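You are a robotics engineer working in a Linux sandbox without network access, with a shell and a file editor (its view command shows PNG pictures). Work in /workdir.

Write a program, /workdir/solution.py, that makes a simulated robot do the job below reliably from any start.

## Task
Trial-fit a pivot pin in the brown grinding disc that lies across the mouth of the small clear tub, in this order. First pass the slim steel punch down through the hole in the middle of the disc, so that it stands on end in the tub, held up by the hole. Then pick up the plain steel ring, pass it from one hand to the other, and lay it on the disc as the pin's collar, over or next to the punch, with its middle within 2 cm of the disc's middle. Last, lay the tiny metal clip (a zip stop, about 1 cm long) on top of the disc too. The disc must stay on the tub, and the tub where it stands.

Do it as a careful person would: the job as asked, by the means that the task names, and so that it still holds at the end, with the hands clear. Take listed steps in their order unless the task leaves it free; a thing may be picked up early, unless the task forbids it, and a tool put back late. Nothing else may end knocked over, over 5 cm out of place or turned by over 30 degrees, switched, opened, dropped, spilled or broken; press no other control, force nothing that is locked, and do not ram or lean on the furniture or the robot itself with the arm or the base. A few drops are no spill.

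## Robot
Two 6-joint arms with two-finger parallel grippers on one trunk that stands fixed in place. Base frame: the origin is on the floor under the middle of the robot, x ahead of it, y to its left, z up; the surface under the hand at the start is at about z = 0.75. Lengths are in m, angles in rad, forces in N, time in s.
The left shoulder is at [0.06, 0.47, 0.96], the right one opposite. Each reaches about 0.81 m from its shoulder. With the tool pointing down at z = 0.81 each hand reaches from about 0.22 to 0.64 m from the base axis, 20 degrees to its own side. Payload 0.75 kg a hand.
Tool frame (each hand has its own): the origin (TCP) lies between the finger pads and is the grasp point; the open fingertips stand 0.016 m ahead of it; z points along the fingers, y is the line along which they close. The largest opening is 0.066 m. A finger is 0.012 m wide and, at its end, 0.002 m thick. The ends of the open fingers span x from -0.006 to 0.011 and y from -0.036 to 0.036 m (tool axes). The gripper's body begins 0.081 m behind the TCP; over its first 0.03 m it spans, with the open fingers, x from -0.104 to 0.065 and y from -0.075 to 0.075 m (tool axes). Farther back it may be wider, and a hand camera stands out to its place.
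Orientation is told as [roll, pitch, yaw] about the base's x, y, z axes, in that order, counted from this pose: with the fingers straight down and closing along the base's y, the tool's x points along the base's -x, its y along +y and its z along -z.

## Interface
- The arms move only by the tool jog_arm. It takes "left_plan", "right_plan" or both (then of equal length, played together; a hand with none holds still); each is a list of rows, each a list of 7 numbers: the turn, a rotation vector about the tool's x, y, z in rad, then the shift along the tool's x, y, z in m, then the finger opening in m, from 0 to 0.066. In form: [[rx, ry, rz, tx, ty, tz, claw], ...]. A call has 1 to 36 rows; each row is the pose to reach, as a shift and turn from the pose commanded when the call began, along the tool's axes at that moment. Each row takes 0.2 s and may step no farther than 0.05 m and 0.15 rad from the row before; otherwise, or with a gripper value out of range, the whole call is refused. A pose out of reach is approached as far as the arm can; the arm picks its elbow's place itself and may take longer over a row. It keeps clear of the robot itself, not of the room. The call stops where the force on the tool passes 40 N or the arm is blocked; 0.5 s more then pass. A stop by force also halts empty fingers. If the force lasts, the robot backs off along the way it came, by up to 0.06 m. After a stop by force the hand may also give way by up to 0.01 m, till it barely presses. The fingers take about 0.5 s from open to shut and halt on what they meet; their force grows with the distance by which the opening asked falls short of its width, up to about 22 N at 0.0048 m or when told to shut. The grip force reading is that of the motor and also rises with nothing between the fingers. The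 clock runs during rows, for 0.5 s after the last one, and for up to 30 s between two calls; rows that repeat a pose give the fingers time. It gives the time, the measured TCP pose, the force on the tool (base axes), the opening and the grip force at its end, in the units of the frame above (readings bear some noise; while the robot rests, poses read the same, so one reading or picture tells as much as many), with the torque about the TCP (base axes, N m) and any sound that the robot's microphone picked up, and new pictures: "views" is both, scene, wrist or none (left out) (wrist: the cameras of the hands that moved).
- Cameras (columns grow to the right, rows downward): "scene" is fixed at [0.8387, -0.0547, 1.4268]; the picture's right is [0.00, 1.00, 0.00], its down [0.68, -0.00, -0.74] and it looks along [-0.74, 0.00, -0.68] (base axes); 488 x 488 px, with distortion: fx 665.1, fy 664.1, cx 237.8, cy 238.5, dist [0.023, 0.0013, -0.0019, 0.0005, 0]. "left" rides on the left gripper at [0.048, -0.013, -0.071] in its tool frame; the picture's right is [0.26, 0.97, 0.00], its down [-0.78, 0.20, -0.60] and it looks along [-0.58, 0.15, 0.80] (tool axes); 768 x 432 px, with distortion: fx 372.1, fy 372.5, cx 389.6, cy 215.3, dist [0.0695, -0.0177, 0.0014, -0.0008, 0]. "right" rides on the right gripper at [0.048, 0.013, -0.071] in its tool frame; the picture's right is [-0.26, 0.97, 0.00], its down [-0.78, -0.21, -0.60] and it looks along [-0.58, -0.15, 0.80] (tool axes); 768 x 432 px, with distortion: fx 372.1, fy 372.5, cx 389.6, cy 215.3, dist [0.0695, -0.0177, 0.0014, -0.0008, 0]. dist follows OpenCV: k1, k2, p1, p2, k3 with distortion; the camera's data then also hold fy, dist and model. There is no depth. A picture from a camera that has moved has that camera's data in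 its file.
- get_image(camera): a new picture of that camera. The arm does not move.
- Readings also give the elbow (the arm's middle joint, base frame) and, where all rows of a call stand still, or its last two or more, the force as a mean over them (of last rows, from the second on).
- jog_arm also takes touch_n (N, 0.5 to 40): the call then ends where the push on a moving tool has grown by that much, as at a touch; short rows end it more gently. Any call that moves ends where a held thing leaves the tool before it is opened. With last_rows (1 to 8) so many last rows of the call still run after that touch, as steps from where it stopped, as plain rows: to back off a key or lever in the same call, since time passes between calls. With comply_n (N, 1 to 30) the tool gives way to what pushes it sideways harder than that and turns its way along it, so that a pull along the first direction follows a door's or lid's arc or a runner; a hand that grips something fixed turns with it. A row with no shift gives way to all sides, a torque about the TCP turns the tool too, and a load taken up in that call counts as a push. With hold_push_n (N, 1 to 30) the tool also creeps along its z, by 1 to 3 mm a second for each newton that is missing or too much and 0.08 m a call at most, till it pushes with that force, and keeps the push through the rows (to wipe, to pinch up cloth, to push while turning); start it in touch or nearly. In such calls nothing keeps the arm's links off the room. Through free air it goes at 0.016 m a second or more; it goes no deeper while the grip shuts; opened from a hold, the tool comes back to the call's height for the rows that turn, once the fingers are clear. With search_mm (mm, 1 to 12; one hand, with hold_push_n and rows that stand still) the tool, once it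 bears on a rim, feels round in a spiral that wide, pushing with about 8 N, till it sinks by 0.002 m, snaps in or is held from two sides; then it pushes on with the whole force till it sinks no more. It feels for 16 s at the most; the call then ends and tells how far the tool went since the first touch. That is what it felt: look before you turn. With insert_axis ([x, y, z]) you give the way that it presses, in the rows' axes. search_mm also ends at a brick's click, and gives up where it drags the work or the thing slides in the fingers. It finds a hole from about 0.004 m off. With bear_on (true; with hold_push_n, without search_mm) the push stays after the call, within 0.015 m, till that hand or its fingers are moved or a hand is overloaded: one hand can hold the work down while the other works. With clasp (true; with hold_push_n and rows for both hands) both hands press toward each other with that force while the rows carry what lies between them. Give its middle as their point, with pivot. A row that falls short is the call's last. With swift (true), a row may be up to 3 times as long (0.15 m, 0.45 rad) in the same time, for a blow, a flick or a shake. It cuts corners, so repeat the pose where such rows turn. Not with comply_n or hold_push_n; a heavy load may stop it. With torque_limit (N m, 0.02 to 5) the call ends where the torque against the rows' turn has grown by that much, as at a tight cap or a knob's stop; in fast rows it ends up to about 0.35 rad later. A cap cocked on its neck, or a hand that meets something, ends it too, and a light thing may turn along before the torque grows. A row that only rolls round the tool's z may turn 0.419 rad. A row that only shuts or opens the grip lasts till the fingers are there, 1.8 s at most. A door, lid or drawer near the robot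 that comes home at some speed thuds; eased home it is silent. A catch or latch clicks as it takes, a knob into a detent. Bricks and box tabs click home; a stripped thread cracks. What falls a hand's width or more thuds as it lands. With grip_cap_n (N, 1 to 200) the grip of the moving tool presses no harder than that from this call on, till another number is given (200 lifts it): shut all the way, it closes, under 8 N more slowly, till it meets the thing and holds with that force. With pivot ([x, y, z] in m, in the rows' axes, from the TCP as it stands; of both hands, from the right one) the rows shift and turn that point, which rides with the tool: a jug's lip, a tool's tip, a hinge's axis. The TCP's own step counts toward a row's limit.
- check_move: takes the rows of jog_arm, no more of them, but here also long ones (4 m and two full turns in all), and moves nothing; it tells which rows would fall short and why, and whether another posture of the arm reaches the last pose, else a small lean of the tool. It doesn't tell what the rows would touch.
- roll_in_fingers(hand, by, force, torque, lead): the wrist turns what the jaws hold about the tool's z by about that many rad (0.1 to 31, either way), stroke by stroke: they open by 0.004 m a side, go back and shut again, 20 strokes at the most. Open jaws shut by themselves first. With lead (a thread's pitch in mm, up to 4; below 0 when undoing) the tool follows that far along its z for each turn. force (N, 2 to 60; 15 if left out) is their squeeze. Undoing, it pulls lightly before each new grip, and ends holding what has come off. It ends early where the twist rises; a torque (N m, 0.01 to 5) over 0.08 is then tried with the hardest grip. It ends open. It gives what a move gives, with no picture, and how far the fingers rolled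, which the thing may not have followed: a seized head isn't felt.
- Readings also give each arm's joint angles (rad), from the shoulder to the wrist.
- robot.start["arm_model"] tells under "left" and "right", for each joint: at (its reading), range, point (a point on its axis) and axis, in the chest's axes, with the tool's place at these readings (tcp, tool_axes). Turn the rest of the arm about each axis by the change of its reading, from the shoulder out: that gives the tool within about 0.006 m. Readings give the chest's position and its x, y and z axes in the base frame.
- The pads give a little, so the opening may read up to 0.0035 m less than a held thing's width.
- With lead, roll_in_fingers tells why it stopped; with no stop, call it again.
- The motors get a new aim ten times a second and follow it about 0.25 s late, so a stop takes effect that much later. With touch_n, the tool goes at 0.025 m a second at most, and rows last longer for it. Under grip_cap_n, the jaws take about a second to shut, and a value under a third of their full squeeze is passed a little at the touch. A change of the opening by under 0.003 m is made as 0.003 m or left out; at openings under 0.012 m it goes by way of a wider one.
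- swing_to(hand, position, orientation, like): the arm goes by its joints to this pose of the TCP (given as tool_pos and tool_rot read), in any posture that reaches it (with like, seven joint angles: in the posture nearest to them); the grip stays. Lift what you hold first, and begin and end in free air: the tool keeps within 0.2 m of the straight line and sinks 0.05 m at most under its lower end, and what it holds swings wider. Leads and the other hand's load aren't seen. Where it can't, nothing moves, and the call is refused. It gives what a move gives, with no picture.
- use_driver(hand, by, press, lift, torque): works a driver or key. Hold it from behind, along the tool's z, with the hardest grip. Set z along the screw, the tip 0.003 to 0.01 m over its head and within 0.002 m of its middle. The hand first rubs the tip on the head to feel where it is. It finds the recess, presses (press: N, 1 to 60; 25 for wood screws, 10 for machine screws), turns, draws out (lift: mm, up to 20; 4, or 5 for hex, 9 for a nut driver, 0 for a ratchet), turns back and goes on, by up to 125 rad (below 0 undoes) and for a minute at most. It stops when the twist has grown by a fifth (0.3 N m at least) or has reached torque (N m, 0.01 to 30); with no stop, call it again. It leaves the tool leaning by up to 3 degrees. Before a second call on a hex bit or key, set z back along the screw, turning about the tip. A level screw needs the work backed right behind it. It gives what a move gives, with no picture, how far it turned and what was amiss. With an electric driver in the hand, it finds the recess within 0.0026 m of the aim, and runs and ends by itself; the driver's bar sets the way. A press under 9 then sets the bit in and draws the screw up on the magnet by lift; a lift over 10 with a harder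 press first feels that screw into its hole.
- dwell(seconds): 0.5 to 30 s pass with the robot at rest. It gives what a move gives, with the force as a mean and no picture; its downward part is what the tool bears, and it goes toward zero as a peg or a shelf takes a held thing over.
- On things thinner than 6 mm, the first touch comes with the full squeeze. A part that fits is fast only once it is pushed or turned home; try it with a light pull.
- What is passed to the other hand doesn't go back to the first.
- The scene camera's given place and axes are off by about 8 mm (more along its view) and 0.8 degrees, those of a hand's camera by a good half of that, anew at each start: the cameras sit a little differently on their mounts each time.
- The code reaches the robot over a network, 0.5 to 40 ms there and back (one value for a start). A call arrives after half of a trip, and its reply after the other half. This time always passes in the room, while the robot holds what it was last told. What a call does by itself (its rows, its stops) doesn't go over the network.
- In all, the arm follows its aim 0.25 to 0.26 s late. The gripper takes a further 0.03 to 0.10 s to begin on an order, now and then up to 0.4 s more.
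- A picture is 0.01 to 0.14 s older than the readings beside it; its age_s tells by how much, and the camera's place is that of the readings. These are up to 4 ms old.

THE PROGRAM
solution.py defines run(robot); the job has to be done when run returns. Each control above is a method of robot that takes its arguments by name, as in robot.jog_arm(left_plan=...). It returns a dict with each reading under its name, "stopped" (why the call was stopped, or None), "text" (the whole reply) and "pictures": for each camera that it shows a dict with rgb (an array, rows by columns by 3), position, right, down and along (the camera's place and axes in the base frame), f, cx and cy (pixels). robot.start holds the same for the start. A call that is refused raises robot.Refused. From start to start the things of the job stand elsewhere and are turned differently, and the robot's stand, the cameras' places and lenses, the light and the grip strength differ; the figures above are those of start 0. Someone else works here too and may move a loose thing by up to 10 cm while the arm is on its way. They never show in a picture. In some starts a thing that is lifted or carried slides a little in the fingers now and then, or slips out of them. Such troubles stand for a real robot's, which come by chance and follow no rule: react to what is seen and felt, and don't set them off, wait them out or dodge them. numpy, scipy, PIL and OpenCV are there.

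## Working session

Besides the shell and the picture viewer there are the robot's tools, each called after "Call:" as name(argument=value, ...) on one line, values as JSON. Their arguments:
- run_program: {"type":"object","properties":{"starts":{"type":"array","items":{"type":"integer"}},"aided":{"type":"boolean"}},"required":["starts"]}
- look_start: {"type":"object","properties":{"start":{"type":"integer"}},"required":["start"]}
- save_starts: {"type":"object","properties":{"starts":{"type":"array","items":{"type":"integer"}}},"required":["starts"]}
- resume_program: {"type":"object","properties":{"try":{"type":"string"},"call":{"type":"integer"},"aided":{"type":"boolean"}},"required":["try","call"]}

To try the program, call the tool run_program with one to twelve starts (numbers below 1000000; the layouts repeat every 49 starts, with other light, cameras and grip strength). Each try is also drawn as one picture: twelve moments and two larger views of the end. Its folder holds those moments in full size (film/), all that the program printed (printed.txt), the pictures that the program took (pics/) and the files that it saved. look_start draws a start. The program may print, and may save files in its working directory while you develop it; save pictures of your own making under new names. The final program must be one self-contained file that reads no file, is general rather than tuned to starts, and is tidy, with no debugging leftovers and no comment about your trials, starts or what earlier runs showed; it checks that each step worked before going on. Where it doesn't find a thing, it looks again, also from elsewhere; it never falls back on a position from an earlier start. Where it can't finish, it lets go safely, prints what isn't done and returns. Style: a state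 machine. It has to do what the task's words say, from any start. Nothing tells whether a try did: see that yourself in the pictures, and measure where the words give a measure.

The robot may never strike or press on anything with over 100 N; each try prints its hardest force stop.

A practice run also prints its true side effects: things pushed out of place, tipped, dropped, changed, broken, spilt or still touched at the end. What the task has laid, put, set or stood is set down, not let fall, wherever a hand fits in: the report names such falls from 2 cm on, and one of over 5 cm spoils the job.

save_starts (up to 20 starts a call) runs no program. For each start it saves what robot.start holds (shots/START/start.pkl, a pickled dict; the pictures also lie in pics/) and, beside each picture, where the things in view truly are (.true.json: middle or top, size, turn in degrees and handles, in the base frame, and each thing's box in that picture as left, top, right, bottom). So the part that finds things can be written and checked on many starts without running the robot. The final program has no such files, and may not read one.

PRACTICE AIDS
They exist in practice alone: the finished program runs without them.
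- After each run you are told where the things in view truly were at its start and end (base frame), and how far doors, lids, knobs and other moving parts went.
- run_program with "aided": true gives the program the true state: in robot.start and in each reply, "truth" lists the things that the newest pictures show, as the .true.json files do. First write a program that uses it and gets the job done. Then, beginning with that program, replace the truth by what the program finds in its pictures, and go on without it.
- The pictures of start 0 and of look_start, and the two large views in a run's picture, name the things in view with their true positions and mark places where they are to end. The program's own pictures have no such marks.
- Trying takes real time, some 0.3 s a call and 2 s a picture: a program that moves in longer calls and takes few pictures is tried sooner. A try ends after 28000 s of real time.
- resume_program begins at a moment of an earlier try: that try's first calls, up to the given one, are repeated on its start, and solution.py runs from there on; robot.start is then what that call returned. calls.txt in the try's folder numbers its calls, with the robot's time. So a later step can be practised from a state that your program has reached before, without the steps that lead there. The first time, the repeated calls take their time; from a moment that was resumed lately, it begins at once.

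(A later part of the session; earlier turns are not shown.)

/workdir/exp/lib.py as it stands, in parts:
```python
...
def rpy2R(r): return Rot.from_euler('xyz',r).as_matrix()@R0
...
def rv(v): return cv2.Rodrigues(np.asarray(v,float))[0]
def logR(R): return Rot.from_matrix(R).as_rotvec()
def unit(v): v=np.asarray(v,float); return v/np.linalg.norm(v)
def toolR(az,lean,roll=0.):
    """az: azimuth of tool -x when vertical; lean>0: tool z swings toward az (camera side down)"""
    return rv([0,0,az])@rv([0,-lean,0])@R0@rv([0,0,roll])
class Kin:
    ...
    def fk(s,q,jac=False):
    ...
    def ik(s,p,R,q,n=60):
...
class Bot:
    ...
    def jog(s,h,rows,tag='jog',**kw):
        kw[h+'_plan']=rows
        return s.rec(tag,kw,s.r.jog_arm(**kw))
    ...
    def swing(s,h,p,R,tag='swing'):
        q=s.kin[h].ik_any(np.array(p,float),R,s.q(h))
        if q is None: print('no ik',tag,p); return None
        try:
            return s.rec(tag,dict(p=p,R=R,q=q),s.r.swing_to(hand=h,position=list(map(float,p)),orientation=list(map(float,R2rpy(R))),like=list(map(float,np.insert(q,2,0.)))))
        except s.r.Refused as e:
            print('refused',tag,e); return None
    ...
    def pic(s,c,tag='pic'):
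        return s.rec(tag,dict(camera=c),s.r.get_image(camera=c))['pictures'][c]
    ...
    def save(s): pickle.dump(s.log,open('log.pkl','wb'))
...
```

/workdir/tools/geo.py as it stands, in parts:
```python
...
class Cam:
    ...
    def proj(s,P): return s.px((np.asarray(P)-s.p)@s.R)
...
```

View /workdir/view/m.png

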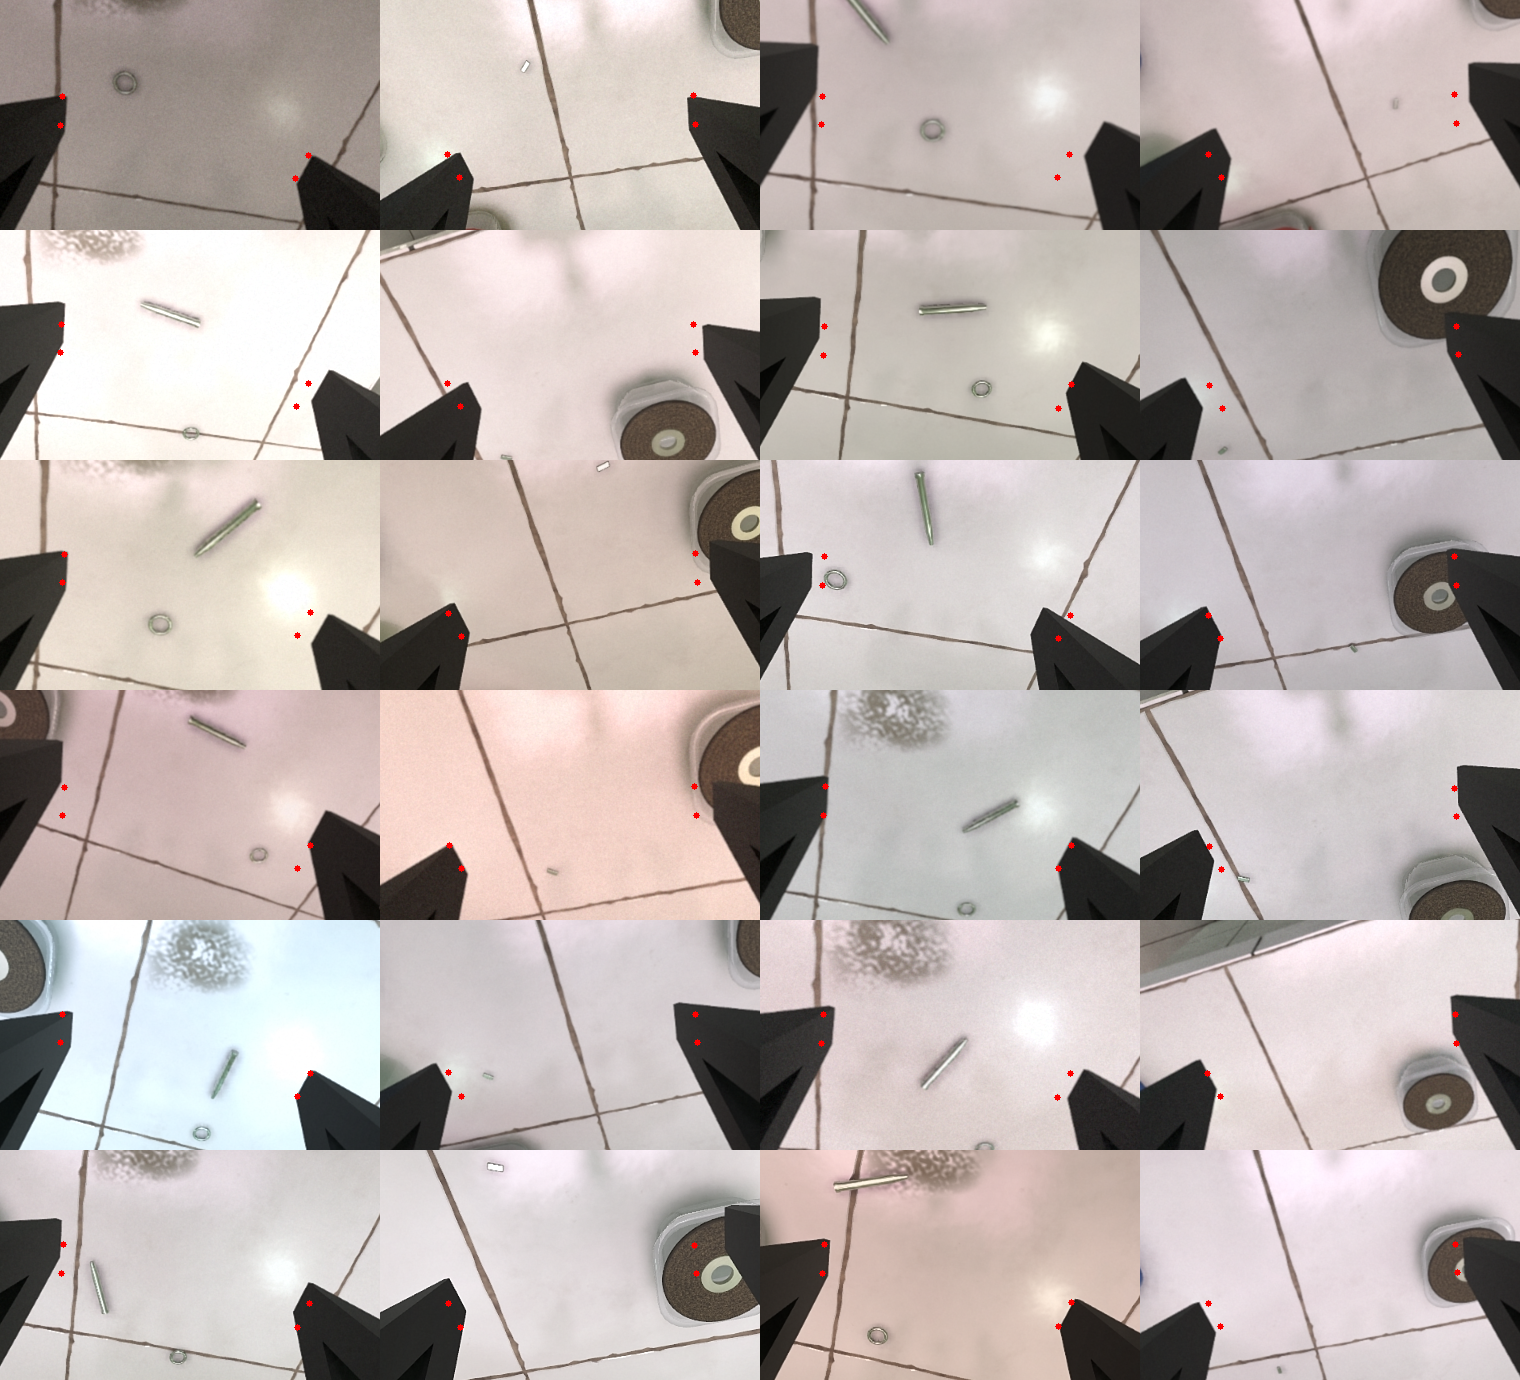

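```bash
cd /workdir; cat > tools/truepose.py <<'E'
import sys; sys.path.insert(0,'/workdir/tools')
from geo import *
from scipy.optimize import least_squares
from scipy.ndimage import gaussian_filter1d
import copy
def samp(img,uv):
    uv=uv.astype(np.float32); sh=uv.shape[:-1]
    u=uv.reshape(-1,sh[-1],2)
    return cv2.remap(img,u[...,0],u[...,1],cv2.INTER_LINEAR,borderMode=cv2.BORDER_CONSTANT,borderValue=(np.nan,)*4).reshape(sh+img.shape[2:])
def peak(S,t):
    S=np.nan_to_num(S,nan=-1e3); i=np.clip(S.argmax(1),1,S.shape[1]-2); k=np.arange(len(S))
    a,b,c=S[k,i-1],S[k,i],S[k,i+1]
    return t[i]+np.clip(.5*(a-c)/np.minimum(a-2*b+c,-1e-9),-1,1)*(t[1]-t[0]),np.where((a>-100)&(c>-100),b,-1)
def moved(c,x):
    d=copy.copy(c); d.p=c.p+x[:3]; d.R=rv(x[3:6])@c.R; return d
def normals(c,P,N):
    uv=c.proj(P); T=np.cross(N,[0,0,1.]); t=c.proj(P+1e-4*T)-uv; n=np.c_[t[:,1],-t[:,0]]; n/=np.linalg.norm(n,axis=1)[:,None]
    e=c.proj(P+1e-4*N)-uv; n*=np.sign((n*e).sum(1))[:,None]
    return uv,n,np.abs((n*e).sum(1))*1e4
class Pic:
    def __init__(s,c):
        f=c.rgb.astype(np.float32); L=f.mean(-1); s.white=np.median(f[L>np.percentile(L,65)],0)
        f=cv2.GaussianBlur(f,(0,0),1.)/s.white.astype(np.float32); s.L=f.mean(-1); s.br=(f[...,0]-f[...,2])/(s.L+.05)
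        g=cv2.GaussianBlur(f,(0,0),2.5); gl=g.mean(-1); gb=(g[...,0]-g[...,2])/(gl+.05)
        s.disc=((gl<.55)&(gb>.13)&(gl>.1)).astype(np.uint8); s.disc=cv2.morphologyEx(s.disc,cv2.MORPH_OPEN,np.ones((9,9),np.uint8))
        s.dark=cv2.dilate(cv2.morphologyEx(((gl<.4)&(gb<.12)).astype(np.uint8),cv2.MORPH_OPEN,np.ones((5,5),np.uint8)),np.ones((11,11),np.uint8))
        s.Lm=s.L.copy(); s.Lm[s.dark>0]=np.nan
def circle(c0,r,n=90):
    a=np.arange(n)*2*np.pi/n; N=np.c_[np.cos(a),np.sin(a),0*a]; return c0+r*N,N
def disc_obs(c,pic,D,rng,RD=0.042,RB=0.0144):
    O=[]
    for r,pol,n in((RD,1,120),(RB,-1,50)):
        P,N=circle(D+[0,0,.002],r,n)
        if pol>0:
            near=((c.p-P)*N).sum(1)>0; P[near,2]-=.004
        uv,nn,sc=normals(c,P,N); t=np.arange(-rng,rng+.1,.5)
        pr=samp(pic.Lm,uv[:,None]+t[None,:,None]*nn[:,None]); S=pol*np.gradient(pr,.5,axis=1)
        o,st=peak(S,t); ok=st>.02
        O.append((P[ok],(uv+o[:,None]*nn)[ok],nn[ok]))
    return [np.concatenate(a) for a in zip(*O)]
def line_pts(D,g):
    P=[];N=[];K=[]
    for k in(-1,0,1):
        y=g[1]+.3*k; x=np.arange(max(.27,D[0]-.1),D[0]+.3,.004); P.append(np.c_[x,0*x+y,0*x+.75]); N.append(np.tile([0,1.,0],(len(x),1))); K.append(np.full(len(x),k))
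    y=np.arange(D[1]-.28,D[1]+.45,.004); P.append(np.c_[0*y+g[0],y,0*y+.75]); N.append(np.tile([1.,0,0],(len(y),1)));K.append(np.full(len(y),2))
    return np.concatenate(P),np.concatenate(N),np.concatenate(K)
def line_obs(c,pic,D,g,rng):
    P,N,K=line_pts(D,g); v=(P-c.p)@c.R; ok=(v[:,2]>.03)&(np.abs(v[:,0]/v[:,2])<1.05)&(np.abs(v[:,1]/v[:,2])<.6)
    d=P-c.p; ok&=np.linalg.norm((c.p+d*((.79-c.p[2])/d[:,2])[:,None]-D)[:,:2],axis=1)>.075
    P,N,K=P[ok],N[ok],K[ok]
    if len(P)==0: return P,np.zeros((0,2)),np.zeros((0,2)),K
    uv,nn,sc=normals(c,P,N); t=np.arange(-rng,rng+.1,.5); w=np.maximum(2.5,sc*.004)[:,None,None]
    U=uv[:,None]+t[None,:,None]*nn[:,None]; f=lambda o: samp(pic.Lm,U+o*w*nn[:,None])
    mid=(f(-.4)+f(-.2)+f(0)+f(.2)+f(.4))/5; a,b=f(1),f(-1); S=np.where(np.abs(a-b)<.15,(a+b)/2-mid,0)
    o,st=peak(S,t); ok=st>.08
    return P[ok],(uv+o[:,None]*nn)[ok],nn[ok],K[ok]
def fit(c,obs,prior=(.02,.1),scale=1.):
    P,U,N=[np.concatenate([o[i] for o in obs]) for i in range(3)]
    w=np.r_[[1/prior[0]]*3,[1/prior[1]]*3]
    r=least_squares(lambda x:np.r_[((moved(c,x).proj(P)-U)*N).sum(1),x*w],np.zeros(6),loss='cauchy',f_scale=scale,x_scale=[.001]*3+[.005]*3)
    return moved(c,r.x),r
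def disc_init(c,pic,D):
    best=None
    P,N=circle(D,1,40); ring=lambda r:D+r*N
    Pin=np.concatenate([ring(r) for r in(.019,.028,.038)]); Pout=np.concatenate([ring(.047),ring(.011)])
    m=pic.disc.astype(np.float32); br=(pic.L>.5).astype(np.float32); m=m-br
    dx=np.mgrid[-.05:.051:.003,-.05:.051:.003].reshape(2,-1).T; dx=np.c_[dx,0*dx[:,0]]
    S=np.nansum(samp(m,c.proj(Pin[None]+dx[:,None])),1)-np.nansum(samp(m,c.proj(Pout[None]+dx[:,None])),1)
    o=dx[S.argmax()]; a=unit(D+o-c.p); b=unit(D-c.p)
    return moved(c,np.r_[0,0,0,np.cross(a,b)])
def solve(cams,D):
    pics=[Pic(c) for c in cams]; cs=[]
    for c,p in zip(cams,pics):
        c=disc_init(c,p,D)
        for rng in(14,6,3): c,r=fit(c,[disc_obs(c,p,D,rng)],prior=(.003,.02))
        cs.append(c)
    g=[0,D[1]+.108]; sc=[]
    xs=np.arange(.45,.75,.006)
    for x in xs: sc.append(sum((line_obs(c,p,D,(x,g[1]),6)[3]==2).sum() for c,p in zip(cs[::2],pics[::2])))
    g[0]=xs[np.argmax(gaussian_filter1d(np.array(sc,float),1))]
    for rng in(50,25,10,5,4,4,4):
        obs=[]
        for i,p in enumerate(pics):
            o=[disc_obs(cs[i],p,D,4),line_obs(cs[i],p,D,g,rng)]; cs[i],r=fit(cs[i],o,scale=max(.7,rng/10)); obs.append(o)
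        if rng<=10:
            def res(x):
                out=[]
                for i,o in enumerate(obs):
                    c=moved(cs[i],x[2+6*i:8+6*i]); P=o[1][0]+np.where(o[1][3][:,None]==2,[x[0],0,0],[0,x[1],0])
                    out.append(np.r_[((c.proj(o[0][0])-o[0][1])*o[0][2]).sum(1),((c.proj(P)-o[1][1])*o[1][2]).sum(1)])
                return out
            # Schur step for the grid offset
            x0=np.zeros(2+6*len(obs)); r0=res(x0); H=np.zeros((2,2));bb=np.zeros(2); Js=[]
            for k in range(8):
                x=x0.copy(); x[[k] if k<2 else slice(k,None,6)]=1e-5; Js.append([(a-b)/1e-5 for a,b in zip(res(x),r0)])
            for i in range(len(obs)):
                w=1/np.sqrt(1+(r0[i]/1.)**2); J=np.array([Js[k][i] for k in range(8)]).T*w[:,None]; r=r0[i]*w
                A=J.T@J+np.eye(8)*1e2; b=J.T@r; S=A[:2,2:]@np.linalg.inv(A[2:,2:]); H+=A[:2,:2]-S@A[2:,:2]; bb+=b[:2]-S@b[2:]
            g=list(np.array(g)-np.linalg.solve(H,bb))
    out=[]
    for i,p in enumerate(pics):
        o=[disc_obs(cs[i],p,D,3),line_obs(cs[i],p,D,g,4)]; c,r=fit(cs[i],o,scale=.7)
        cov=np.linalg.inv(r.jac.T@r.jac)
        out.append(dict(p=c.p,R=c.R,med=np.median(np.abs(r.fun)),nd=len(o[0][0]),nl=len(o[1][0]),sd=np.sqrt(np.diag(cov)),cov=cov))
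    return out,g
if __name__=='__main__':
    for d in sys.argv[1:]:
        log=pickle.load(open(d+'/log.pkl','rb')); D=np.array([t for t in log[0]['truth'] if t['name']=='grinding disc'][0]['centre'])
        E=[(h,e) for e in log if e['tag']=='cal' for h in e['pictures']]
        cams=[Cam(e['pictures'][h]) for h,e in E]
        out,g=solve(cams,D); print(d,g-D[:2])
        for (h,e),c,o in zip(E,cams,out):
            o.update(h=h,q=np.array(e[h+'_joint angles'])[[0,1,3,4,5,6]],cp=c.p,cR=c.R,tp=np.array(e[h+'_tool_pos']),tR=rpy2R(e[h+'_tool_rot']),F=e.get(h+'_mean force'))
        pickle.dump(dict(out=out,g=g,D=D,model=log[0]['arm_model']),open(d+'/true.pkl','wb'))
E
time python3 tools/truepose.py runs/004_start0 runs/004_start1 runs/004_start2; python3 - <<'E'
import sys; sys.path.insert(0,'/workdir/tools')
from geo import *
np.set_printoptions(suppress=True,linewidth=200)
for o in pickle.load(open('/workdir/runs/004_start1/true.pkl','rb'))['out'][::2]:
    print(o['h'][0],o['nd'],o['nl'],round(o['med'],2),np.round(o['sd'][:3].max()*1e3,1),np.round(np.degrees(o['sd'][3:].max()),2),'dp',np.round((o['p']-o['cp'])*1e3,1),'dr',np.round(np.degrees(logR(o['R']@o['cR'].T)),1),'drtool',np.round(np.degrees(o['tR'].T@logR(o['R']@o['cR'].T)),1),np.round(o['q'],1))
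E
```

```text
runs/004_start0 [0.16747864 0.11002558]
runs/004_start1 [0.18436768 0.11007888]
runs/004_start2 [0.10120121 0.10992546]
l 156 53 0.3 3.3 0.64 dp [-11.   -1.7 -10.3] dr [ 3.  -2.5 -1.8] drtool [ 2.5 -1.1  3.3] [ 1.   0.5  1.   0.3  1.  -3. ]
l 170 161 0.22 0.6 0.11 dp [  1.3  -0.2 -12.8] dr [ 2.6 -1.  -2.9] drtool [-1.3 -1.5  3.5] [0.9 0.4 1.5 0.3 0.5 2.3]
l 170 164 0.24 0.6 0.08 dp [-1.3 -9.  -0.5] dr [ 2.9 -2.1 -1. ] drtool [1.1 2.  3. ] [ 1.2  0.4  1.4 -0.5  0.8 -1.3]
l 170 76 0.33 0.7 0.22 dp [-2.  -8.5 -2.1] dr [ 2.  -3.1 -0.8] drtool [0.8 2.1 3. ] [ 1.3  0.5  1.6 -1.   0.7 -1.3]
l 170 138 0.34 0.6 0.11 dp [ -2.2  -2.9 -14. ] dr [ 1.8 -0.9 -3.9] drtool [-3.2 -1.   2.9] [0.8 0.5 1.4 1.  0.9 1.3]
l 134 91 0.21 0.6 0.12 dp [-4.2 -9.  -1.4] dr [ 3.2 -2.  -0.9] drtool [1.8 1.7 2.9] [ 1.1  0.5  1.2 -0.3  0.9 -1.6]
l 117 30 0.25 1.3 0.34 dp [-9.5 -5.9 -9.3] dr [ 2.9 -3.  -1.2] drtool [ 2.4 -0.1  3.6] [ 1.2  0.5  1.5 -0.2  0.5 -2.4]
l 170 129 0.27 0.6 0.09 dp [-4.8 -7.4 -2.8] dr [ 3.4 -0.7 -2.1] drtool [3.1 1.1 2.4] [ 0.8  0.6  1.   0.2  1.2 -2. ]
l 170 63 0.21 0.8 0.17 dp [ -3.2   5.2 -12.1] dr [ 2.6 -1.2 -1.5] drtool [ 1.  -2.4  2. ] [0.9 0.8 0.7 0.3 1.2 2.7]
l 139 158 0.29 0.5 0.09 dp [ 5.7  5.1 -6.4] dr [ 2.4 -1.9 -1.9] drtool [ 0.1 -1.9  3.1] [ 1.2  0.6  1.3 -0.2  0.8  2.4]
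l 170 230 0.27 0.5 0.1 dp [ 4.2 -4.5 -9.9] dr [ 2.3 -1.1 -3.6] drtool [-2.4  0.9  3.6] [0.9 0.3 1.6 0.8 0.4 1.1]
r 159 182 0.33 0.4 0.09 dp [ 5.5 -4.4  7.6] dr [ 1.5  2.5 -6.3] drtool [-0.1  1.8  6.7] [0.9 0.6 1.1 0.  1.3 1.3]
r 138 119 0.26 0.3 0.08 dp [ 4.6 -5.7  6.8] dr [ 0.5  1.4 -6.4] drtool [1.  1.4 6.4] [0.8 0.5 1.3 0.  1.4 2. ]
r 170 101 0.22 0.4 0.08 dp [ 5.  -7.   5.5] dr [ 1.2  3.8 -6.1] drtool [0.5 1.3 7.1] [0.7 0.1 1.9 0.4 0.8 1.7]
r 24 255 0.24 0.8 0.14 dp [-0.5  1.6  4.6] dr [ 0.6  1.1 -6.7] drtool [-1.7 -0.2  6.7] [ 0.5  0.3  1.6  0.   1.4 -0.5]
r 160 162 0.27 0.7 0.12 dp [ 1.1 -3.2  6.3] dr [ 0.3  3.5 -5.7] drtool [-0.2 -1.7  6.5] [ 0.6  0.4  1.3  0.2  1.3 -2.3]
r 153 189 0.34 0.6 0.09 dp [ 0.4 -0.5  6.3] dr [ 0.3  2.  -6.8] drtool [-2.1 -0.4  6.8] [ 0.9  0.2  1.7 -0.   1.2 -0.7]
r 170 96 0.38 0.8 0.16 dp [ 3.2 -9.4  2. ] dr [ 3.5  4.8 -4.4] drtool [0.1 1.5 7.2] [ 0.5 -0.4  2.5  1.   0.6  1.4]
r 170 178 0.29 0.4 0.07 dp [-0.1 -1.6  5.3] dr [ 0.5  2.3 -6.6] drtool [-1.7 -1.3  6.7] [ 0.9  0.3  1.6 -0.   1.2 -1.3]
r 170 311 0.3 0.4 0.07 dp [ 4.3 -3.4  6.6] dr [ 1.4  3.7 -6. ] drtool [-0.8  1.3  7. ] [ 0.8 -0.1  1.8  0.3  1.   0.8]
r 125 194 0.25 0.4 0.07 dp [ 4.4 -5.3  5.8] dr [ 1.1  3.9 -5.9] drtool [-0.7  1.4  7. ] [ 0.7 -0.2  2.2  0.5  0.9  1. ]
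r 170 250 0.26 0.4 0.08 dp [ 0.3 -1.5  5.2] dr [ 1.1  2.3 -6.6] drtool [-2.  -0.9  6.7] [ 0.8  0.2  1.6 -0.1  1.2 -1. ]
real	0m20.252s
user	0m19.911s
sys	0m0.481s
```

```bash
cd /workdir; cat > tools/errfit.py <<'E'
import sys; sys.path.insert(0,'/workdir/tools')
from geo import *
from scipy.optimize import least_squares
np.set_printoptions(suppress=True,linewidth=200,precision=2)
def nomcam(h):
    s=1 if h=='left' else -1
    M=np.array([[s*0.256,0.967,0],[-0.776,s*0.205,-0.5965],[-0.5765,s*0.1525,0.8027]]).T
    u,_,vt=np.linalg.svd(M); return np.array([.048,-s*.0127,-.0712]),u@vt
def torques(K,q):
    p,R,J,A,P=K.fk(q,True)
    com=[(P[1]+P[2])/2,(P[2]+P[3])/2,(P[3]+P[4])/2,(P[4]+P[5])/2,p+R@np.array([-.012,0,-.085])]; m=[.83,.49,.45,.13,.75]
    first=[0,0,1,2,3,4]
    return np.array([sum(np.cross(c-P[j],[0,0,-9.81*mm])@A[j] for c,mm in list(zip(com,m))[first[j]:]) for j in range(6)])
if __name__=='__main__':
  for d in sys.argv[1:]:
    T=pickle.load(open(d+'/true.pkl','rb'))
    for h in('left','right'):
        K=Kin(T['model'][h],np.array([0,0,.96])); O=[o for o in T['out'] if o['h']==h and o['sd'][3:].max()<.005 and o['med']<.5]
        cp,cR=nomcam(h); tau=[torques(K,o['q']) for o in O]
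        fe=np.array([np.r_[(K.fk(o['q'])[0]-o['tp'])*1e3,np.degrees(logR(K.fk(o['q'])[1]@o['tR'].T))] for o in O])
        print(d,h,len(O),'fk-vs-read sd',fe.std(0))
        for mode in range(4):
            def res(x,raw=False):
                r=[]
                for o,t in zip(O,tau):
                    dq=x[:6].copy()
                    if mode>=1: dq[1:]+=x[12:17]*t[1:]
                    if mode>=2: dq[1:]+=x[17:22]*np.tanh(t[1:]/.05)
                    p0,R0_=K.fk(o['q']); p,R=K.fk(o['q']+dq); p=p-p0+o['tp']; R=R@R0_.T@o['tR']
                    pc=p+R@(cp+x[6:9]); Rc=R@rv(x[9:12])@cR
                    if mode>=3: pc=rv(x[25:28])@(pc-K.pt[1])+K.pt[1]+x[22:25]; Rc=rv(x[25:28])@Rc
                    r.append(np.r_[(pc-o['p'])*1e3,np.degrees(logR(Rc@o['R'].T))])
                if raw: return np.array(r)
                return np.r_[(np.array(r)*[1,1,1,4,4,4]).ravel(),x[:6]/.1,x[6:9]/.01,x[9:12]/.01,x[12:]/.05]
            r=least_squares(res,np.zeros(28),loss='soft_l1',x_scale=.01); x=r.x
            print('  m',mode,'rms',np.sqrt((res(x,True)**2).mean(0)),'off',np.degrees(x[:6]),'mount',x[6:9]*1e3,np.degrees(x[9:12]),*(['k',np.degrees(x[12:17])] if mode>=1 else []),*(['b',np.degrees(x[17:22])] if mode>=2 else []),*(['base',x[22:25]*1e3,np.degrees(x[25:28])] if mode>=3 else []))
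E
python3 tools/errfit.py runs/004_start0 runs/004_start1 runs/004_start2
```

```text
runs/004_start0 left 19 fk-vs-read sd [0.26 0.24 0.38 0.04 0.07 0.06]
  m 0 rms [1.86 1.05 0.96 0.22 0.26 0.34] off [-0.13  0.87 -1.1  -0.79  1.79 -1.23] mount [ 4.42 -1.84 -3.15] [-0.55  0.33  0.02]
  m 1 rms [1.82 1.04 0.74 0.21 0.27 0.34] off [-0.12  1.26  0.72 -0.81  1.78 -1.23] mount [ 4.41 -1.8  -2.89] [-0.54  0.33  0.01] k [-0.05 -0.43 -0.05  0.26  2.  ]
  m 2 rms [1.82 1.1  0.66 0.18 0.27 0.35] off [-0.12  1.03  0.24 -0.81  1.65 -1.25] mount [ 4.35 -1.85 -2.78] [-0.53  0.31  0.01] k [-0.05 -0.34 -0.25 -0.23 -0.12] b [0.26 0.06 0.06 0.33 0.23]
  m 3 rms [1.74 0.67 0.67 0.1  0.23 0.33] off [ 0.23  1.11  0.15 -0.7   1.26 -0.92] mount [ 3.85 -1.51  0.76] [-0.44  0.37  0.01] k [-0.01 -0.04  0.65  0.11  0.06] b [ 0.27  0.04  0.01  0.1  -0.05] base [4.32 0.27 4.16] [-0.77 -0.72 -0.  ]
runs/004_start0 right 21 fk-vs-read sd [0.29 0.28 0.33 0.05 0.06 0.04]
  m 0 rms [1.14 1.41 1.06 0.27 0.28 0.27] off [-1.14  0.84 -1.29  0.88  3.13 -4.71] mount [ 9.35 -0.39 -9.16] [-0.28 -0.32 -0.03]
  m 1 rms [1.1  1.55 0.71 0.27 0.27 0.27] off [-1.13  1.33 -2.88  0.89  3.18 -4.74] mount [ 9.51 -0.24 -9.5 ] [-0.27 -0.32 -0.03] k [-0.06  0.38 -0.03 -0.61  3.07]
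  m 2 rms [1.13 1.56 0.69 0.25 0.27 0.27] off [-1.13  1.02 -2.23  0.88  3.2  -4.76] mount [ 9.49 -0.25 -9.34] [-0.28 -0.3  -0.03] k [-0.05  0.35  0.41 -0.14  0.03] b [ 0.25 -0.53 -0.07 -0.13  0.32]
  m 3 rms [0.8  0.57 0.55 0.07 0.21 0.16] off [-0.32  0.76  0.49  0.51  2.48 -4.01] mount [ 8.93 -0.18 -5.48] [-0.42 -0.33 -0.03] k [ 0.02  0.01  1.33 -0.16 -0.24] b [ 0.19  0.12 -0.02  0.01 -0.02] base [7.81 1.27 3.42] [ 1.42 -0.77 -0.07]
runs/004_start1 left 16 fk-vs-read sd [0.35 0.2  0.26 0.04 0.06 0.06]
  m 0 rms [1.25 1.37 1.45 0.32 0.37 0.31] off [ 0.34  1.   -1.79 -2.23  2.42 -1.33] mount [-9.29  0.93  4.52] [-0.06 -0.01  0.01]
  m 1 rms [1.25 1.34 1.35 0.35 0.34 0.31] off [ 0.35  1.25 -0.47 -2.25  2.32 -1.3 ] mount [-9.22  0.94  4.42] [-0.08 -0.02  0.01] k [-0.03 -0.31 -0.22  0.39  1.  ]
  m 2 rms [1.26 1.36 1.35 0.35 0.32 0.3 ] off [ 0.34  0.97 -0.19 -2.26  4.01 -1.3 ] mount [-9.2   0.94  4.32] [-0.09 -0.02  0.01] k [-0.02 -0.36 -0.5   0.66  0.4 ] b [ 0.24 -0.05  0.07 -1.79  0.09]
  m 3 rms [1.08 0.93 0.65 0.28 0.12 0.13] off [ 0.68  2.82 -0.24 -2.97  2.33 -0.61] mount [-10.03   0.54   9.22] [0.24 0.17 0.01] k [-0.08 -0.17  0.65  0.71  0.08] b [ 0.65 -0.06  0.15 -0.7  -0.03] base [3.75 2.66 8.99] [-1.82 -0.44 -0.28]
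runs/004_start1 right 20 fk-vs-read sd [0.22 0.28 0.36 0.06 0.05 0.05]
  m 0 rms [1.   0.95 1.04 0.15 0.22 0.13] off [-0.93 -0.03 -0.17  1.77  0.85  5.28] mount [-1.61 -4.22 -4.22] [-0.3   0.1   0.05]
  m 1 rms [0.93 1.03 0.85 0.16 0.21 0.12] off [-0.94  0.23  0.4   1.76  0.88  5.27] mount [-1.55 -4.19 -4.04] [-0.34  0.1   0.05] k [-0.04 -0.15  0.18  0.28  0.94]
  m 2 rms [0.97 1.02 0.86 0.16 0.2  0.13] off [-0.94  0.16  0.39  1.77  0.88  5.26] mount [-1.62 -4.17 -3.94] [-0.35  0.08  0.05] k [-0.03 -0.17 -0.27  0.24  0.1 ] b [0.04 0.1  0.1  0.04 0.11]
  m 3 rms [0.88 0.9  0.67 0.11 0.19 0.09] off [-0.56 -0.06  0.65  1.47  0.8   5.68] mount [-1.38 -4.12 -4.22] [-0.4   0.04  0.05] k [ 0.02 -0.11  0.27 -0.04 -0.25] b [-0.01  0.16  0.06  0.02  0.04] base [ 3.34  0.58 -0.77] [ 0.6  -0.18 -0.01]
runs/004_start2 left 19 fk-vs-read sd [0.34 0.32 0.32 0.05 0.05 0.06]
  m 0 rms [1.37 1.58 1.35 0.21 0.21 0.22] off [ 1.15  1.15 -1.41 -4.23  1.63 -0.73] mount [-1.59 -1.12  2.35] [ 0.08 -0.69  0.02]
  m 1 rms [1.31 1.5  1.04 0.22 0.24 0.2 ] off [ 1.16  1.48  1.13 -4.23  1.46 -0.73] mount [-1.6  -1.03  2.39] [ 0.09 -0.69  0.02] k [-0.03 -0.6  -0.13  0.82  0.01]
  m 2 rms [1.36 1.49 1.02 0.21 0.23 0.2 ] off [ 1.16  1.19  0.75 -4.24  1.39 -0.73] mount [-1.62 -1.01  2.46] [ 0.09 -0.68  0.02] k [-0.03 -0.56 -0.1   0.58 -0.16] b [0.29 0.19 0.01 0.16 0.01]
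  m 3 rms [1.06 0.57 0.81 0.12 0.16 0.1 ] off [ 1.1   0.49  0.98 -4.2   0.84 -0.38] mount [-1.64 -0.42  5.38] [ 0.25 -0.66  0.01] k [-0.01 -0.18  0.52  0.48 -0.04] b [ 0.12  0.24  0.01  0.1  -0.11] base [ 5.67 -1.67  2.87] [-0.32 -0.46 -0.36]
runs/004_start2 right 19 fk-vs-read sd [0.28 0.28 0.39 0.06 0.05 0.08]
  m 0 rms [0.95 0.79 0.94 0.16 0.18 0.12] off [-1.8  -1.16  1.1   5.07 -0.56 -1.38] mount [ 7.92 -3.11 -4.2 ] [-0.09 -0.13  0.  ]
  m 1 rms [1.04 0.8  0.83 0.15 0.16 0.11] off [-1.8  -1.64  1.91  5.08 -0.65 -1.38] mount [ 7.91 -3.21 -3.91] [-0.08 -0.13  0.  ] k [ 0.06 -0.18 -0.1   0.44  0.12]
  m 2 rms [1.03 0.78 0.81 0.15 0.16 0.11] off [-1.81 -1.32  1.65  5.07 -0.69 -1.38] mount [ 7.85 -3.18 -3.83] [-0.09 -0.15  0.  ] k [ 0.05 -0.22 -0.15  0.15 -0.03] b [-0.32  0.4   0.02  0.15  0.02]
  m 3 rms [0.46 0.51 0.78 0.07 0.11 0.09] off [-1.15  1.05  1.    4.86 -0.89 -0.97] mount [ 7.57 -3.11 -2.47] [-0.22 -0.14  0.  ] k [ 0.   -0.14  0.94  0.34 -0.  ] b [ 0.26  0.25 -0.02  0.08 -0.08] base [-0.45 -4.56  3.99] [ 1.32 -1.36 -0.27]
```

```bash
cd /workdir; cat > exp/e3.py <<'E'
def run(robot):
    b=Bot(robot); rng=np.random.default_rng(1)
    try:
        h='left'
        for p,R in (([.42,.2,.84],toolR(0,0)),([.5,.1,.9],toolR(-.7,.7))):
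            p=np.array(p)
            b.swing(h,p,R); b.log[-1]['cmd']=(p.copy(),R.copy())
            def go(d,w=(0,0,0),n=1,hold=0,**kw):
                nonlocal p,R
                d=np.array(d,float);w=np.array(w,float)
                rows=[list(map(float,np.r_[R.T@w*min(1,k/n),R.T@d*min(1,k/n),.066])) for k in range(1,n+hold+1)]
                b.jog(h,rows,**kw); p=p+d; R=rv(w)@R; b.log[-1]['cmd']=(p.copy(),R.copy()); b.log[-1]['info']=(np.round(d*1e3,1),n,hold)
            go([0,0,0],hold=5)
            for d in [3]*7+[-3]*12: go([0,0,d*1e-3])
            go([0,0,0],hold=10)
            go([0,0,.03],n=1);go([0,0,0],hold=5);go([0,0,-.03],n=1);go([0,0,0],hold=5)
            go([0,0,.03],n=10);go([0,0,0],hold=5);go([0,0,-.03],n=10);go([0,0,0],hold=5);go([0,0,.03],n=3)
            for i in range(30):
                go(rng.normal(0,.006,3),rng.normal(0,.015,3),n=int(rng.integers(1,4)),hold=int(rng.integers(0,3)))
    finally:
        b.save()
E
cat exp/lib.py exp/e3.py > solution.py
```

```text
(no output)
```

Call:
run_program(starts=[1])

```text
start 1: the program ran to its end; ended at 141 s after 122 calls; force stops 0; side effects: none; picture: runs/005_start1/film.png
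truly, at the start (base frame, m): steel punch middle [0.384, 0.03, 0.754], turned -131.0 degrees; small lidded tub middle [0.366, -0.11, 0.774], turned -90.0 degrees; steel ring middle [0.473, 0.102, 0.752], turned 119.0 degrees; grinding disc middle [0.366, -0.11, 0.8], turned -90.0 degrees; zip stop middle [0.464, -0.238, 0.751], turned 156.0 degrees; lid middle [0.436, -0.53, 0.847], turned -90.0 degrees; left lid clip middle [0.596, -0.388, 0.798], turned to -0.0 degrees (shut 0.0, open 100.0); parts jar middle [0.436, -0.53, 0.797], turned -90.0 degrees; lid middle [0.286, -0.52, 0.758], turned -90.0 degrees; lid middle [0.596, -0.475, 0.809], turned -90.0 degrees
truly, at the end (base frame, m): steel punch middle [0.384, 0.03, 0.754], turned -131.0 degrees; small lidded tub middle [0.366, -0.11, 0.774], turned -90.0 degrees; steel ring middle [0.473, 0.102, 0.752], turned 119.0 degrees; grinding disc middle [0.366, -0.11, 0.8], turned -90.0 degrees; zip stop middle [0.464, -0.238, 0.751], turned 156.0 degrees; lid middle [0.436, -0.53, 0.847], turned -90.0 degrees; open gusset bag middle [0.74, -0.16, 0.778]; left lid clip middle [0.596, -0.388, 0.798], turned to -0.0 degrees (shut 0.0, open 100.0); parts jar middle [0.436, -0.53, 0.797], turned -90.0 degrees; lid middle [0.286, -0.52, 0.758], turned -90.0 degrees; steel weighing dish middle [0.856, 0.0, 0.767], turned -90.0 degrees; lid middle [0.596, -0.475, 0.809], turned -90.0 degrees
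truly, parts that move: left lid clip turns from 0 (shut) to 100 (open) degrees: -0 at the start, -0 to -0 on the way, -0 at the end
```

```bash
cd /workdir; cat > tools/a3.py <<'E'
import sys; sys.path.insert(0,'/workdir/tools')
from geo import *
np.set_printoptions(suppress=True,linewidth=200,precision=1)
log=pickle.load(open(sys.argv[1]+'/log.pkl','rb')); h='left'
K=Kin(log[0]['arm_model'][h],np.array([0,0,.96])); last=None
for e in log[int(sys.argv[2]):int(sys.argv[3])]:
    q=np.array(e[h+'_joint angles'])[[0,1,3,4,5,6]]; qc=K.ik(*e['cmd'],q)
    if last is None: last=(q,qc)
    print(*e.get('info',''),'dp',(np.array(e[h+'_tool_pos'])-e['cmd'][0])*1e3,'dqc',np.int32((qc-last[1])*1e3),'dq',np.int32(np.round((q-last[0])*1e3)),'q-qc',np.int32((q-qc)*1e3),e[h+'_wrist_force'][2]); last=(q,qc)
E
python3 tools/a3.py runs/005_start1 1 48
```

```text
dp [-0.8 -1.4 -1.4] dqc [0 0 0 0 0 0] dq [0 0 0 0 0 0] q-qc [ 4  4 -3  1  0  3] 5.7
[0. 0. 0.] 1 5 dp [-1.3 -0.8 -2.6] dqc [0 0 0 0 0 0] dq [-2  1  5  0 -4 -2] q-qc [ 2  5  1  1 -3  1] 5.8
[0. 0. 3.] 1 0 dp [-1.6 -0.5 -5.7] dqc [ 0 -5 -2  0  7  0] dq [0 0 0 0 2 0] q-qc [ 2 10  4  1 -9  1] 0.8
[0. 0. 3.] 1 0 dp [-3.6  0.9 -8.8] dqc [ 0 -5 -2  0  7  0] dq [ 0  0  0  0 10  0] q-qc [ 2 15  7  1 -6  1] -1.3
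[0. 0. 3.] 1 0 dp [ -4.9   2.3 -11.8] dqc [ 0 -5 -2  0  7  0] dq [ 0  0  0  0 11  0] q-qc [ 2 21  9  1 -3  1] -3.5
[0. 0. 3.] 1 0 dp [ -5.6   2.8 -14.4] dqc [ 0 -4 -3  0  8  0] dq [ 0 -1  0  0  5  0] q-qc [ 2 24 13  1 -6  1] -3.2
[0. 0. 3.] 1 0 dp [ -6.7   3.7 -17.1] dqc [ 0 -4 -3  0  7  0] dq [ 0  0 -2  0  9  0] q-qc [ 2 29 14  1 -5  1] -5.9
[0. 0. 3.] 1 0 dp [ -7.1   4.2 -19.2] dqc [ 0 -4 -3  0  7  0] dq [ 0  0 -1  0  7  0] q-qc [ 2 34 16  1 -6  1] -6.2
[0. 0. 3.] 1 0 dp [ -7.    3.8 -20.4] dqc [ 0 -4 -3  0  8  0] dq [ 0  0 -7  0 12  0] q-qc [ 2 38 12  1 -2  1] -7.4
[ 0.  0. -3.] 1 0 dp [ -6.4   3.4 -17.2] dqc [ 0  4  3  0 -8  0] dq [ 0  0  0  0 -2  0] q-qc [ 2 34  9  1  3  1] -5.0
[ 0.  0. -3.] 1 0 dp [ -5.4   3.  -14. ] dqc [ 0  4  3  0 -7  0] dq [ 0  0  0  0 -7  0] q-qc [ 2 29  6  1  4  1] -1.4
[ 0.  0. -3.] 1 0 dp [ -4.1   2.  -11.2] dqc [ 0  4  3  0 -8  0] dq [ 0  0  0 -2 -7  0] q-qc [ 2 24  2  0  5  1] 0.1
[ 0.  0. -3.] 1 0 dp [-2.6  1.  -8.2] dqc [ 0  5  2  0 -7  0] dq [  0   0   0   0 -10   0] q-qc [ 2 19  0  0  3  1] 2.0
[ 0.  0. -3.] 1 0 dp [-1.7  0.1 -5.6] dqc [ 0  5  2  0 -7  0] dq [ 0  0  0  0 -5  0] q-qc [ 2 14 -2  0  5  1] 3.8
[ 0.  0. -3.] 1 0 dp [-0.9 -0.2 -3. ] dqc [ 0  5  2  0 -7  0] dq [ 0  0  1  0 -9  0] q-qc [ 2  9 -4  0  4  1] 5.9
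[ 0.  0. -3.] 1 0 dp [-0.7 -0.5 -1.4] dqc [ 0  5  2  0 -7  0] dq [ 0  1  4  0 -7  0] q-qc [ 2  5 -2  0  5  1] 6.2
[ 0.  0. -3.] 1 0 dp [-0.7 -0.2 -2. ] dqc [ 0  5  2  0 -7  0] dq [-2  6  2  0 -9  0] q-qc [ 0  6 -3  0  4  1] 6.0
[ 0.  0. -3.] 1 0 dp [-0.5 -0.4 -1.6] dqc [ 0  5  2  0 -7  0] dq [ 0  7  1  0 -7  0] q-qc [ 0  7 -5  0  5  1] 6.2
[ 0.  0. -3.] 1 0 dp [-0.6 -0.4 -2. ] dqc [ 0  5  2  0 -7  0] dq [ 0  5  4  0 -8  0] q-qc [ 0  7 -3  0  4  1] 5.7
[ 0.  0. -3.] 1 0 dp [-0.4 -0.2 -1.9] dqc [ 0  5  2  0 -7  0] dq [ 0  5  2  0 -7  0] q-qc [ 0  7 -3  0  5  1] 6.7
[ 0.  0. -3.] 1 0 dp [-0.2 -0.4 -1.3] dqc [ 0  5  2  0 -7  0] dq [ 0  5  0  0 -7  0] q-qc [ 0  6 -5  0  6  1] 5.4
[0. 0. 0.] 1 10 dp [-0.8  0.1 -2.4] dqc [0 0 0 0 0 0] dq [ 0  0  3  0 -2  0] q-qc [ 0  6 -2  0  4  1] 5.4
[ 0.  0. 30.] 1 0 dp [ -6.9   5.2 -23.9] dqc [  0 -51 -26   0  77   0] dq [  0 -12 -10   0  66   0] q-qc [ 0 46 13  0 -7  1] -8.7
[0. 0. 0.] 1 5 dp [ -6.6   5.  -22.2] dqc [0 0 0 0 0 0] dq [ 0 -3 -2  0  4  0] q-qc [ 0 43 11  0 -3  1] -8.9
[  0.   0. -30.] 1 0 dp [ 0.3 -0.2 -1.3] dqc [  0  51  26   0 -77   0] dq [  0  17   5   0 -65   0] q-qc [ 0  8 -9  0  9  1] 4.6
[0. 0. 0.] 1 5 dp [ 0.3 -0.1 -2.3] dqc [0 0 0 0 0 0] dq [-2  0  2  0 -3  0] q-qc [-1  8 -7  0  6  1] 5.6
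[ 0.  0. 30.] 10 0 dp [ -7.6   5.6 -21.4] dqc [  0 -51 -26   0  77   0] dq [  2 -21  -4   0  69   0] q-qc [ 0 39 14  0 -2  1] -10.2
[0. 0. 0.] 1 5 dp [ -7.2   5.1 -20.6] dqc [0 0 0 0 0 0] dq [ 0  0 -1  0  2  0] q-qc [ 0 39 13  0  0  1] -7.1
[  0.   0. -30.] 10 0 dp [-0.2  0.  -1.3] dqc [  0  51  26   0 -77   0] dq [  0  18   8   0 -71   0] q-qc [ 0  5 -4  0  6  1] 5.4
[0. 0. 0.] 1 5 dp [-0.4  0.4 -1.8] dqc [0 0 0 0 0 0] dq [ 0  0  2  0 -2  0] q-qc [ 0  5 -2  0  4  1] 6.0
[ 0.  0. 30.] 3 0 dp [ -7.2   5.2 -22.1] dqc [  0 -51 -26   0  77   0] dq [  0 -14 -10   0  71   0] q-qc [ 0 43 13  0 -2  1] -8.9
[2.1 4.9 2. ] 1 2 dp [ -7.1   3.2 -21.3] dqc [-22  -7   4  27   2 -28] dq [-17  -6  -2  24   7 -23] q-qc [ 5 44  6 -3  2  7] -8.8
[3.5 2.2 1.8] 2 2 dp [ -7.7   2.7 -19.8] dqc [-10   6 -16   4  18 -23] dq [-11  -1 -12   6  13 -21] q-qc [ 5 37 11 -2 -3  9] -7.0
[-2.9  3.6  0.2] 1 2 dp [ -4.4   0.9 -17.8] dqc [ -1 -20  33  -3 -25  -4] dq [ -2 -11  12  -2  -9  -8] q-qc [ 4 46 -9 -1 12  5] -3.6
[-1.7  7.8  6. ] 3 0 dp [ -4.5   1.1 -17. ] dqc [-20 -51  65  22 -58 -36] dq [-19 -56  70  17 -63 -33] q-qc [ 6 42 -5 -6  8  9] -3.2
[ 1.3  1.3 12.7] 3 2 dp [ -2.9   0.9 -17.3] dqc [ -8 -27  -2  10  15  17] dq [-12 -29   3  16   4   1] q-qc [ 2 41  0 -1 -2 -7] -4.5
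[ 4.  -3.1 -9.9] 1 1 dp [-5.2  2.6 -7.5] dqc [  0  31 -14   0 -13 -18] dq [  0   0   0   2 -13 -10] q-qc [ 1  9 14  0 -2  1] 1.7
[-0.4 -5.7 -0.6] 2 2 dp [-3.1  3.3 -6.1] dqc [ 11   9 -14  -1   5   5] dq [  9   5 -14  -4   4   3] q-qc [-1  4 14 -2 -3  0] -0.9
[ 5.3  1.9 -4.9] 1 2 dp [-6.   2.1 -6.4] dqc [ -4  16  -9 -16  -7  16] dq [  0  19 -10 -14  -2  11] q-qc [ 3  6 14  0  2 -6] 1.4
[ 5.5 -0.1 -7.5] 1 2 dp [-3.4  2.2 -6.2] dqc [ -8  24 -12   5 -13  -7] dq [-11  26 -18   6 -16   0] q-qc [0 8 9 0 0 1] 0.5
[-6.6  1.2 -2.8] 3 0 dp [ 0.1  1.1 -6. ] dqc [  3  -5  20   5  -2 -23] dq [  2   0   9   5  -3 -18] q-qc [-1 13 -2  0  0  7] 2.3
[ 7.3 -1.8 -4.9] 2 2 dp [-4.9  1.7 -6.4] dqc [ -2  32 -38  -9  14  16] dq [  0  25 -21  -5   9   4] q-qc [ 0  6 15  4 -6 -5] 0.0
[-8.9 -0.7 -2.7] 3 2 dp [ 0.3  1.5 -5.4] dqc [15 -9 27 -8 -8 -4] dq [10  0  5 -9  3 -2] q-qc [-4 15 -6  4  5 -3] 3.7
[ 5.3  4.1 -3.8] 3 0 dp [-3.9  0.2 -4.5] dqc [-15  15 -12   4   2 -11] dq [-7  7  0  0  0 -3] q-qc [4 7 5 0 2 4] 2.8
[ 1.5 -0.6 -1.6] 3 1 dp [-0.3  1.3 -3.1] dqc [ 13  -3  12 -38 -28  31] dq [  7   0   0 -35 -21  24] q-qc [-2 10 -7  2 10 -2] 5.3
[-8.6  2.  -3.9] 1 1 dp [-1.6  2.8 -9.8] dqc [ 12 -12  37 -15 -19  31] dq [ 11   0  40 -16 -24  30] q-qc [-4 23 -4  2  5 -3] 0.2
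[ 2.3 -5.3 -9.1] 3 0 dp [-3.5  5.  -4.9] dqc [ 16  37 -29 -27   6  21] dq [ 16  15  -8 -29  -4  22] q-qc [-4  0 17  1 -5 -3] 1.5
```

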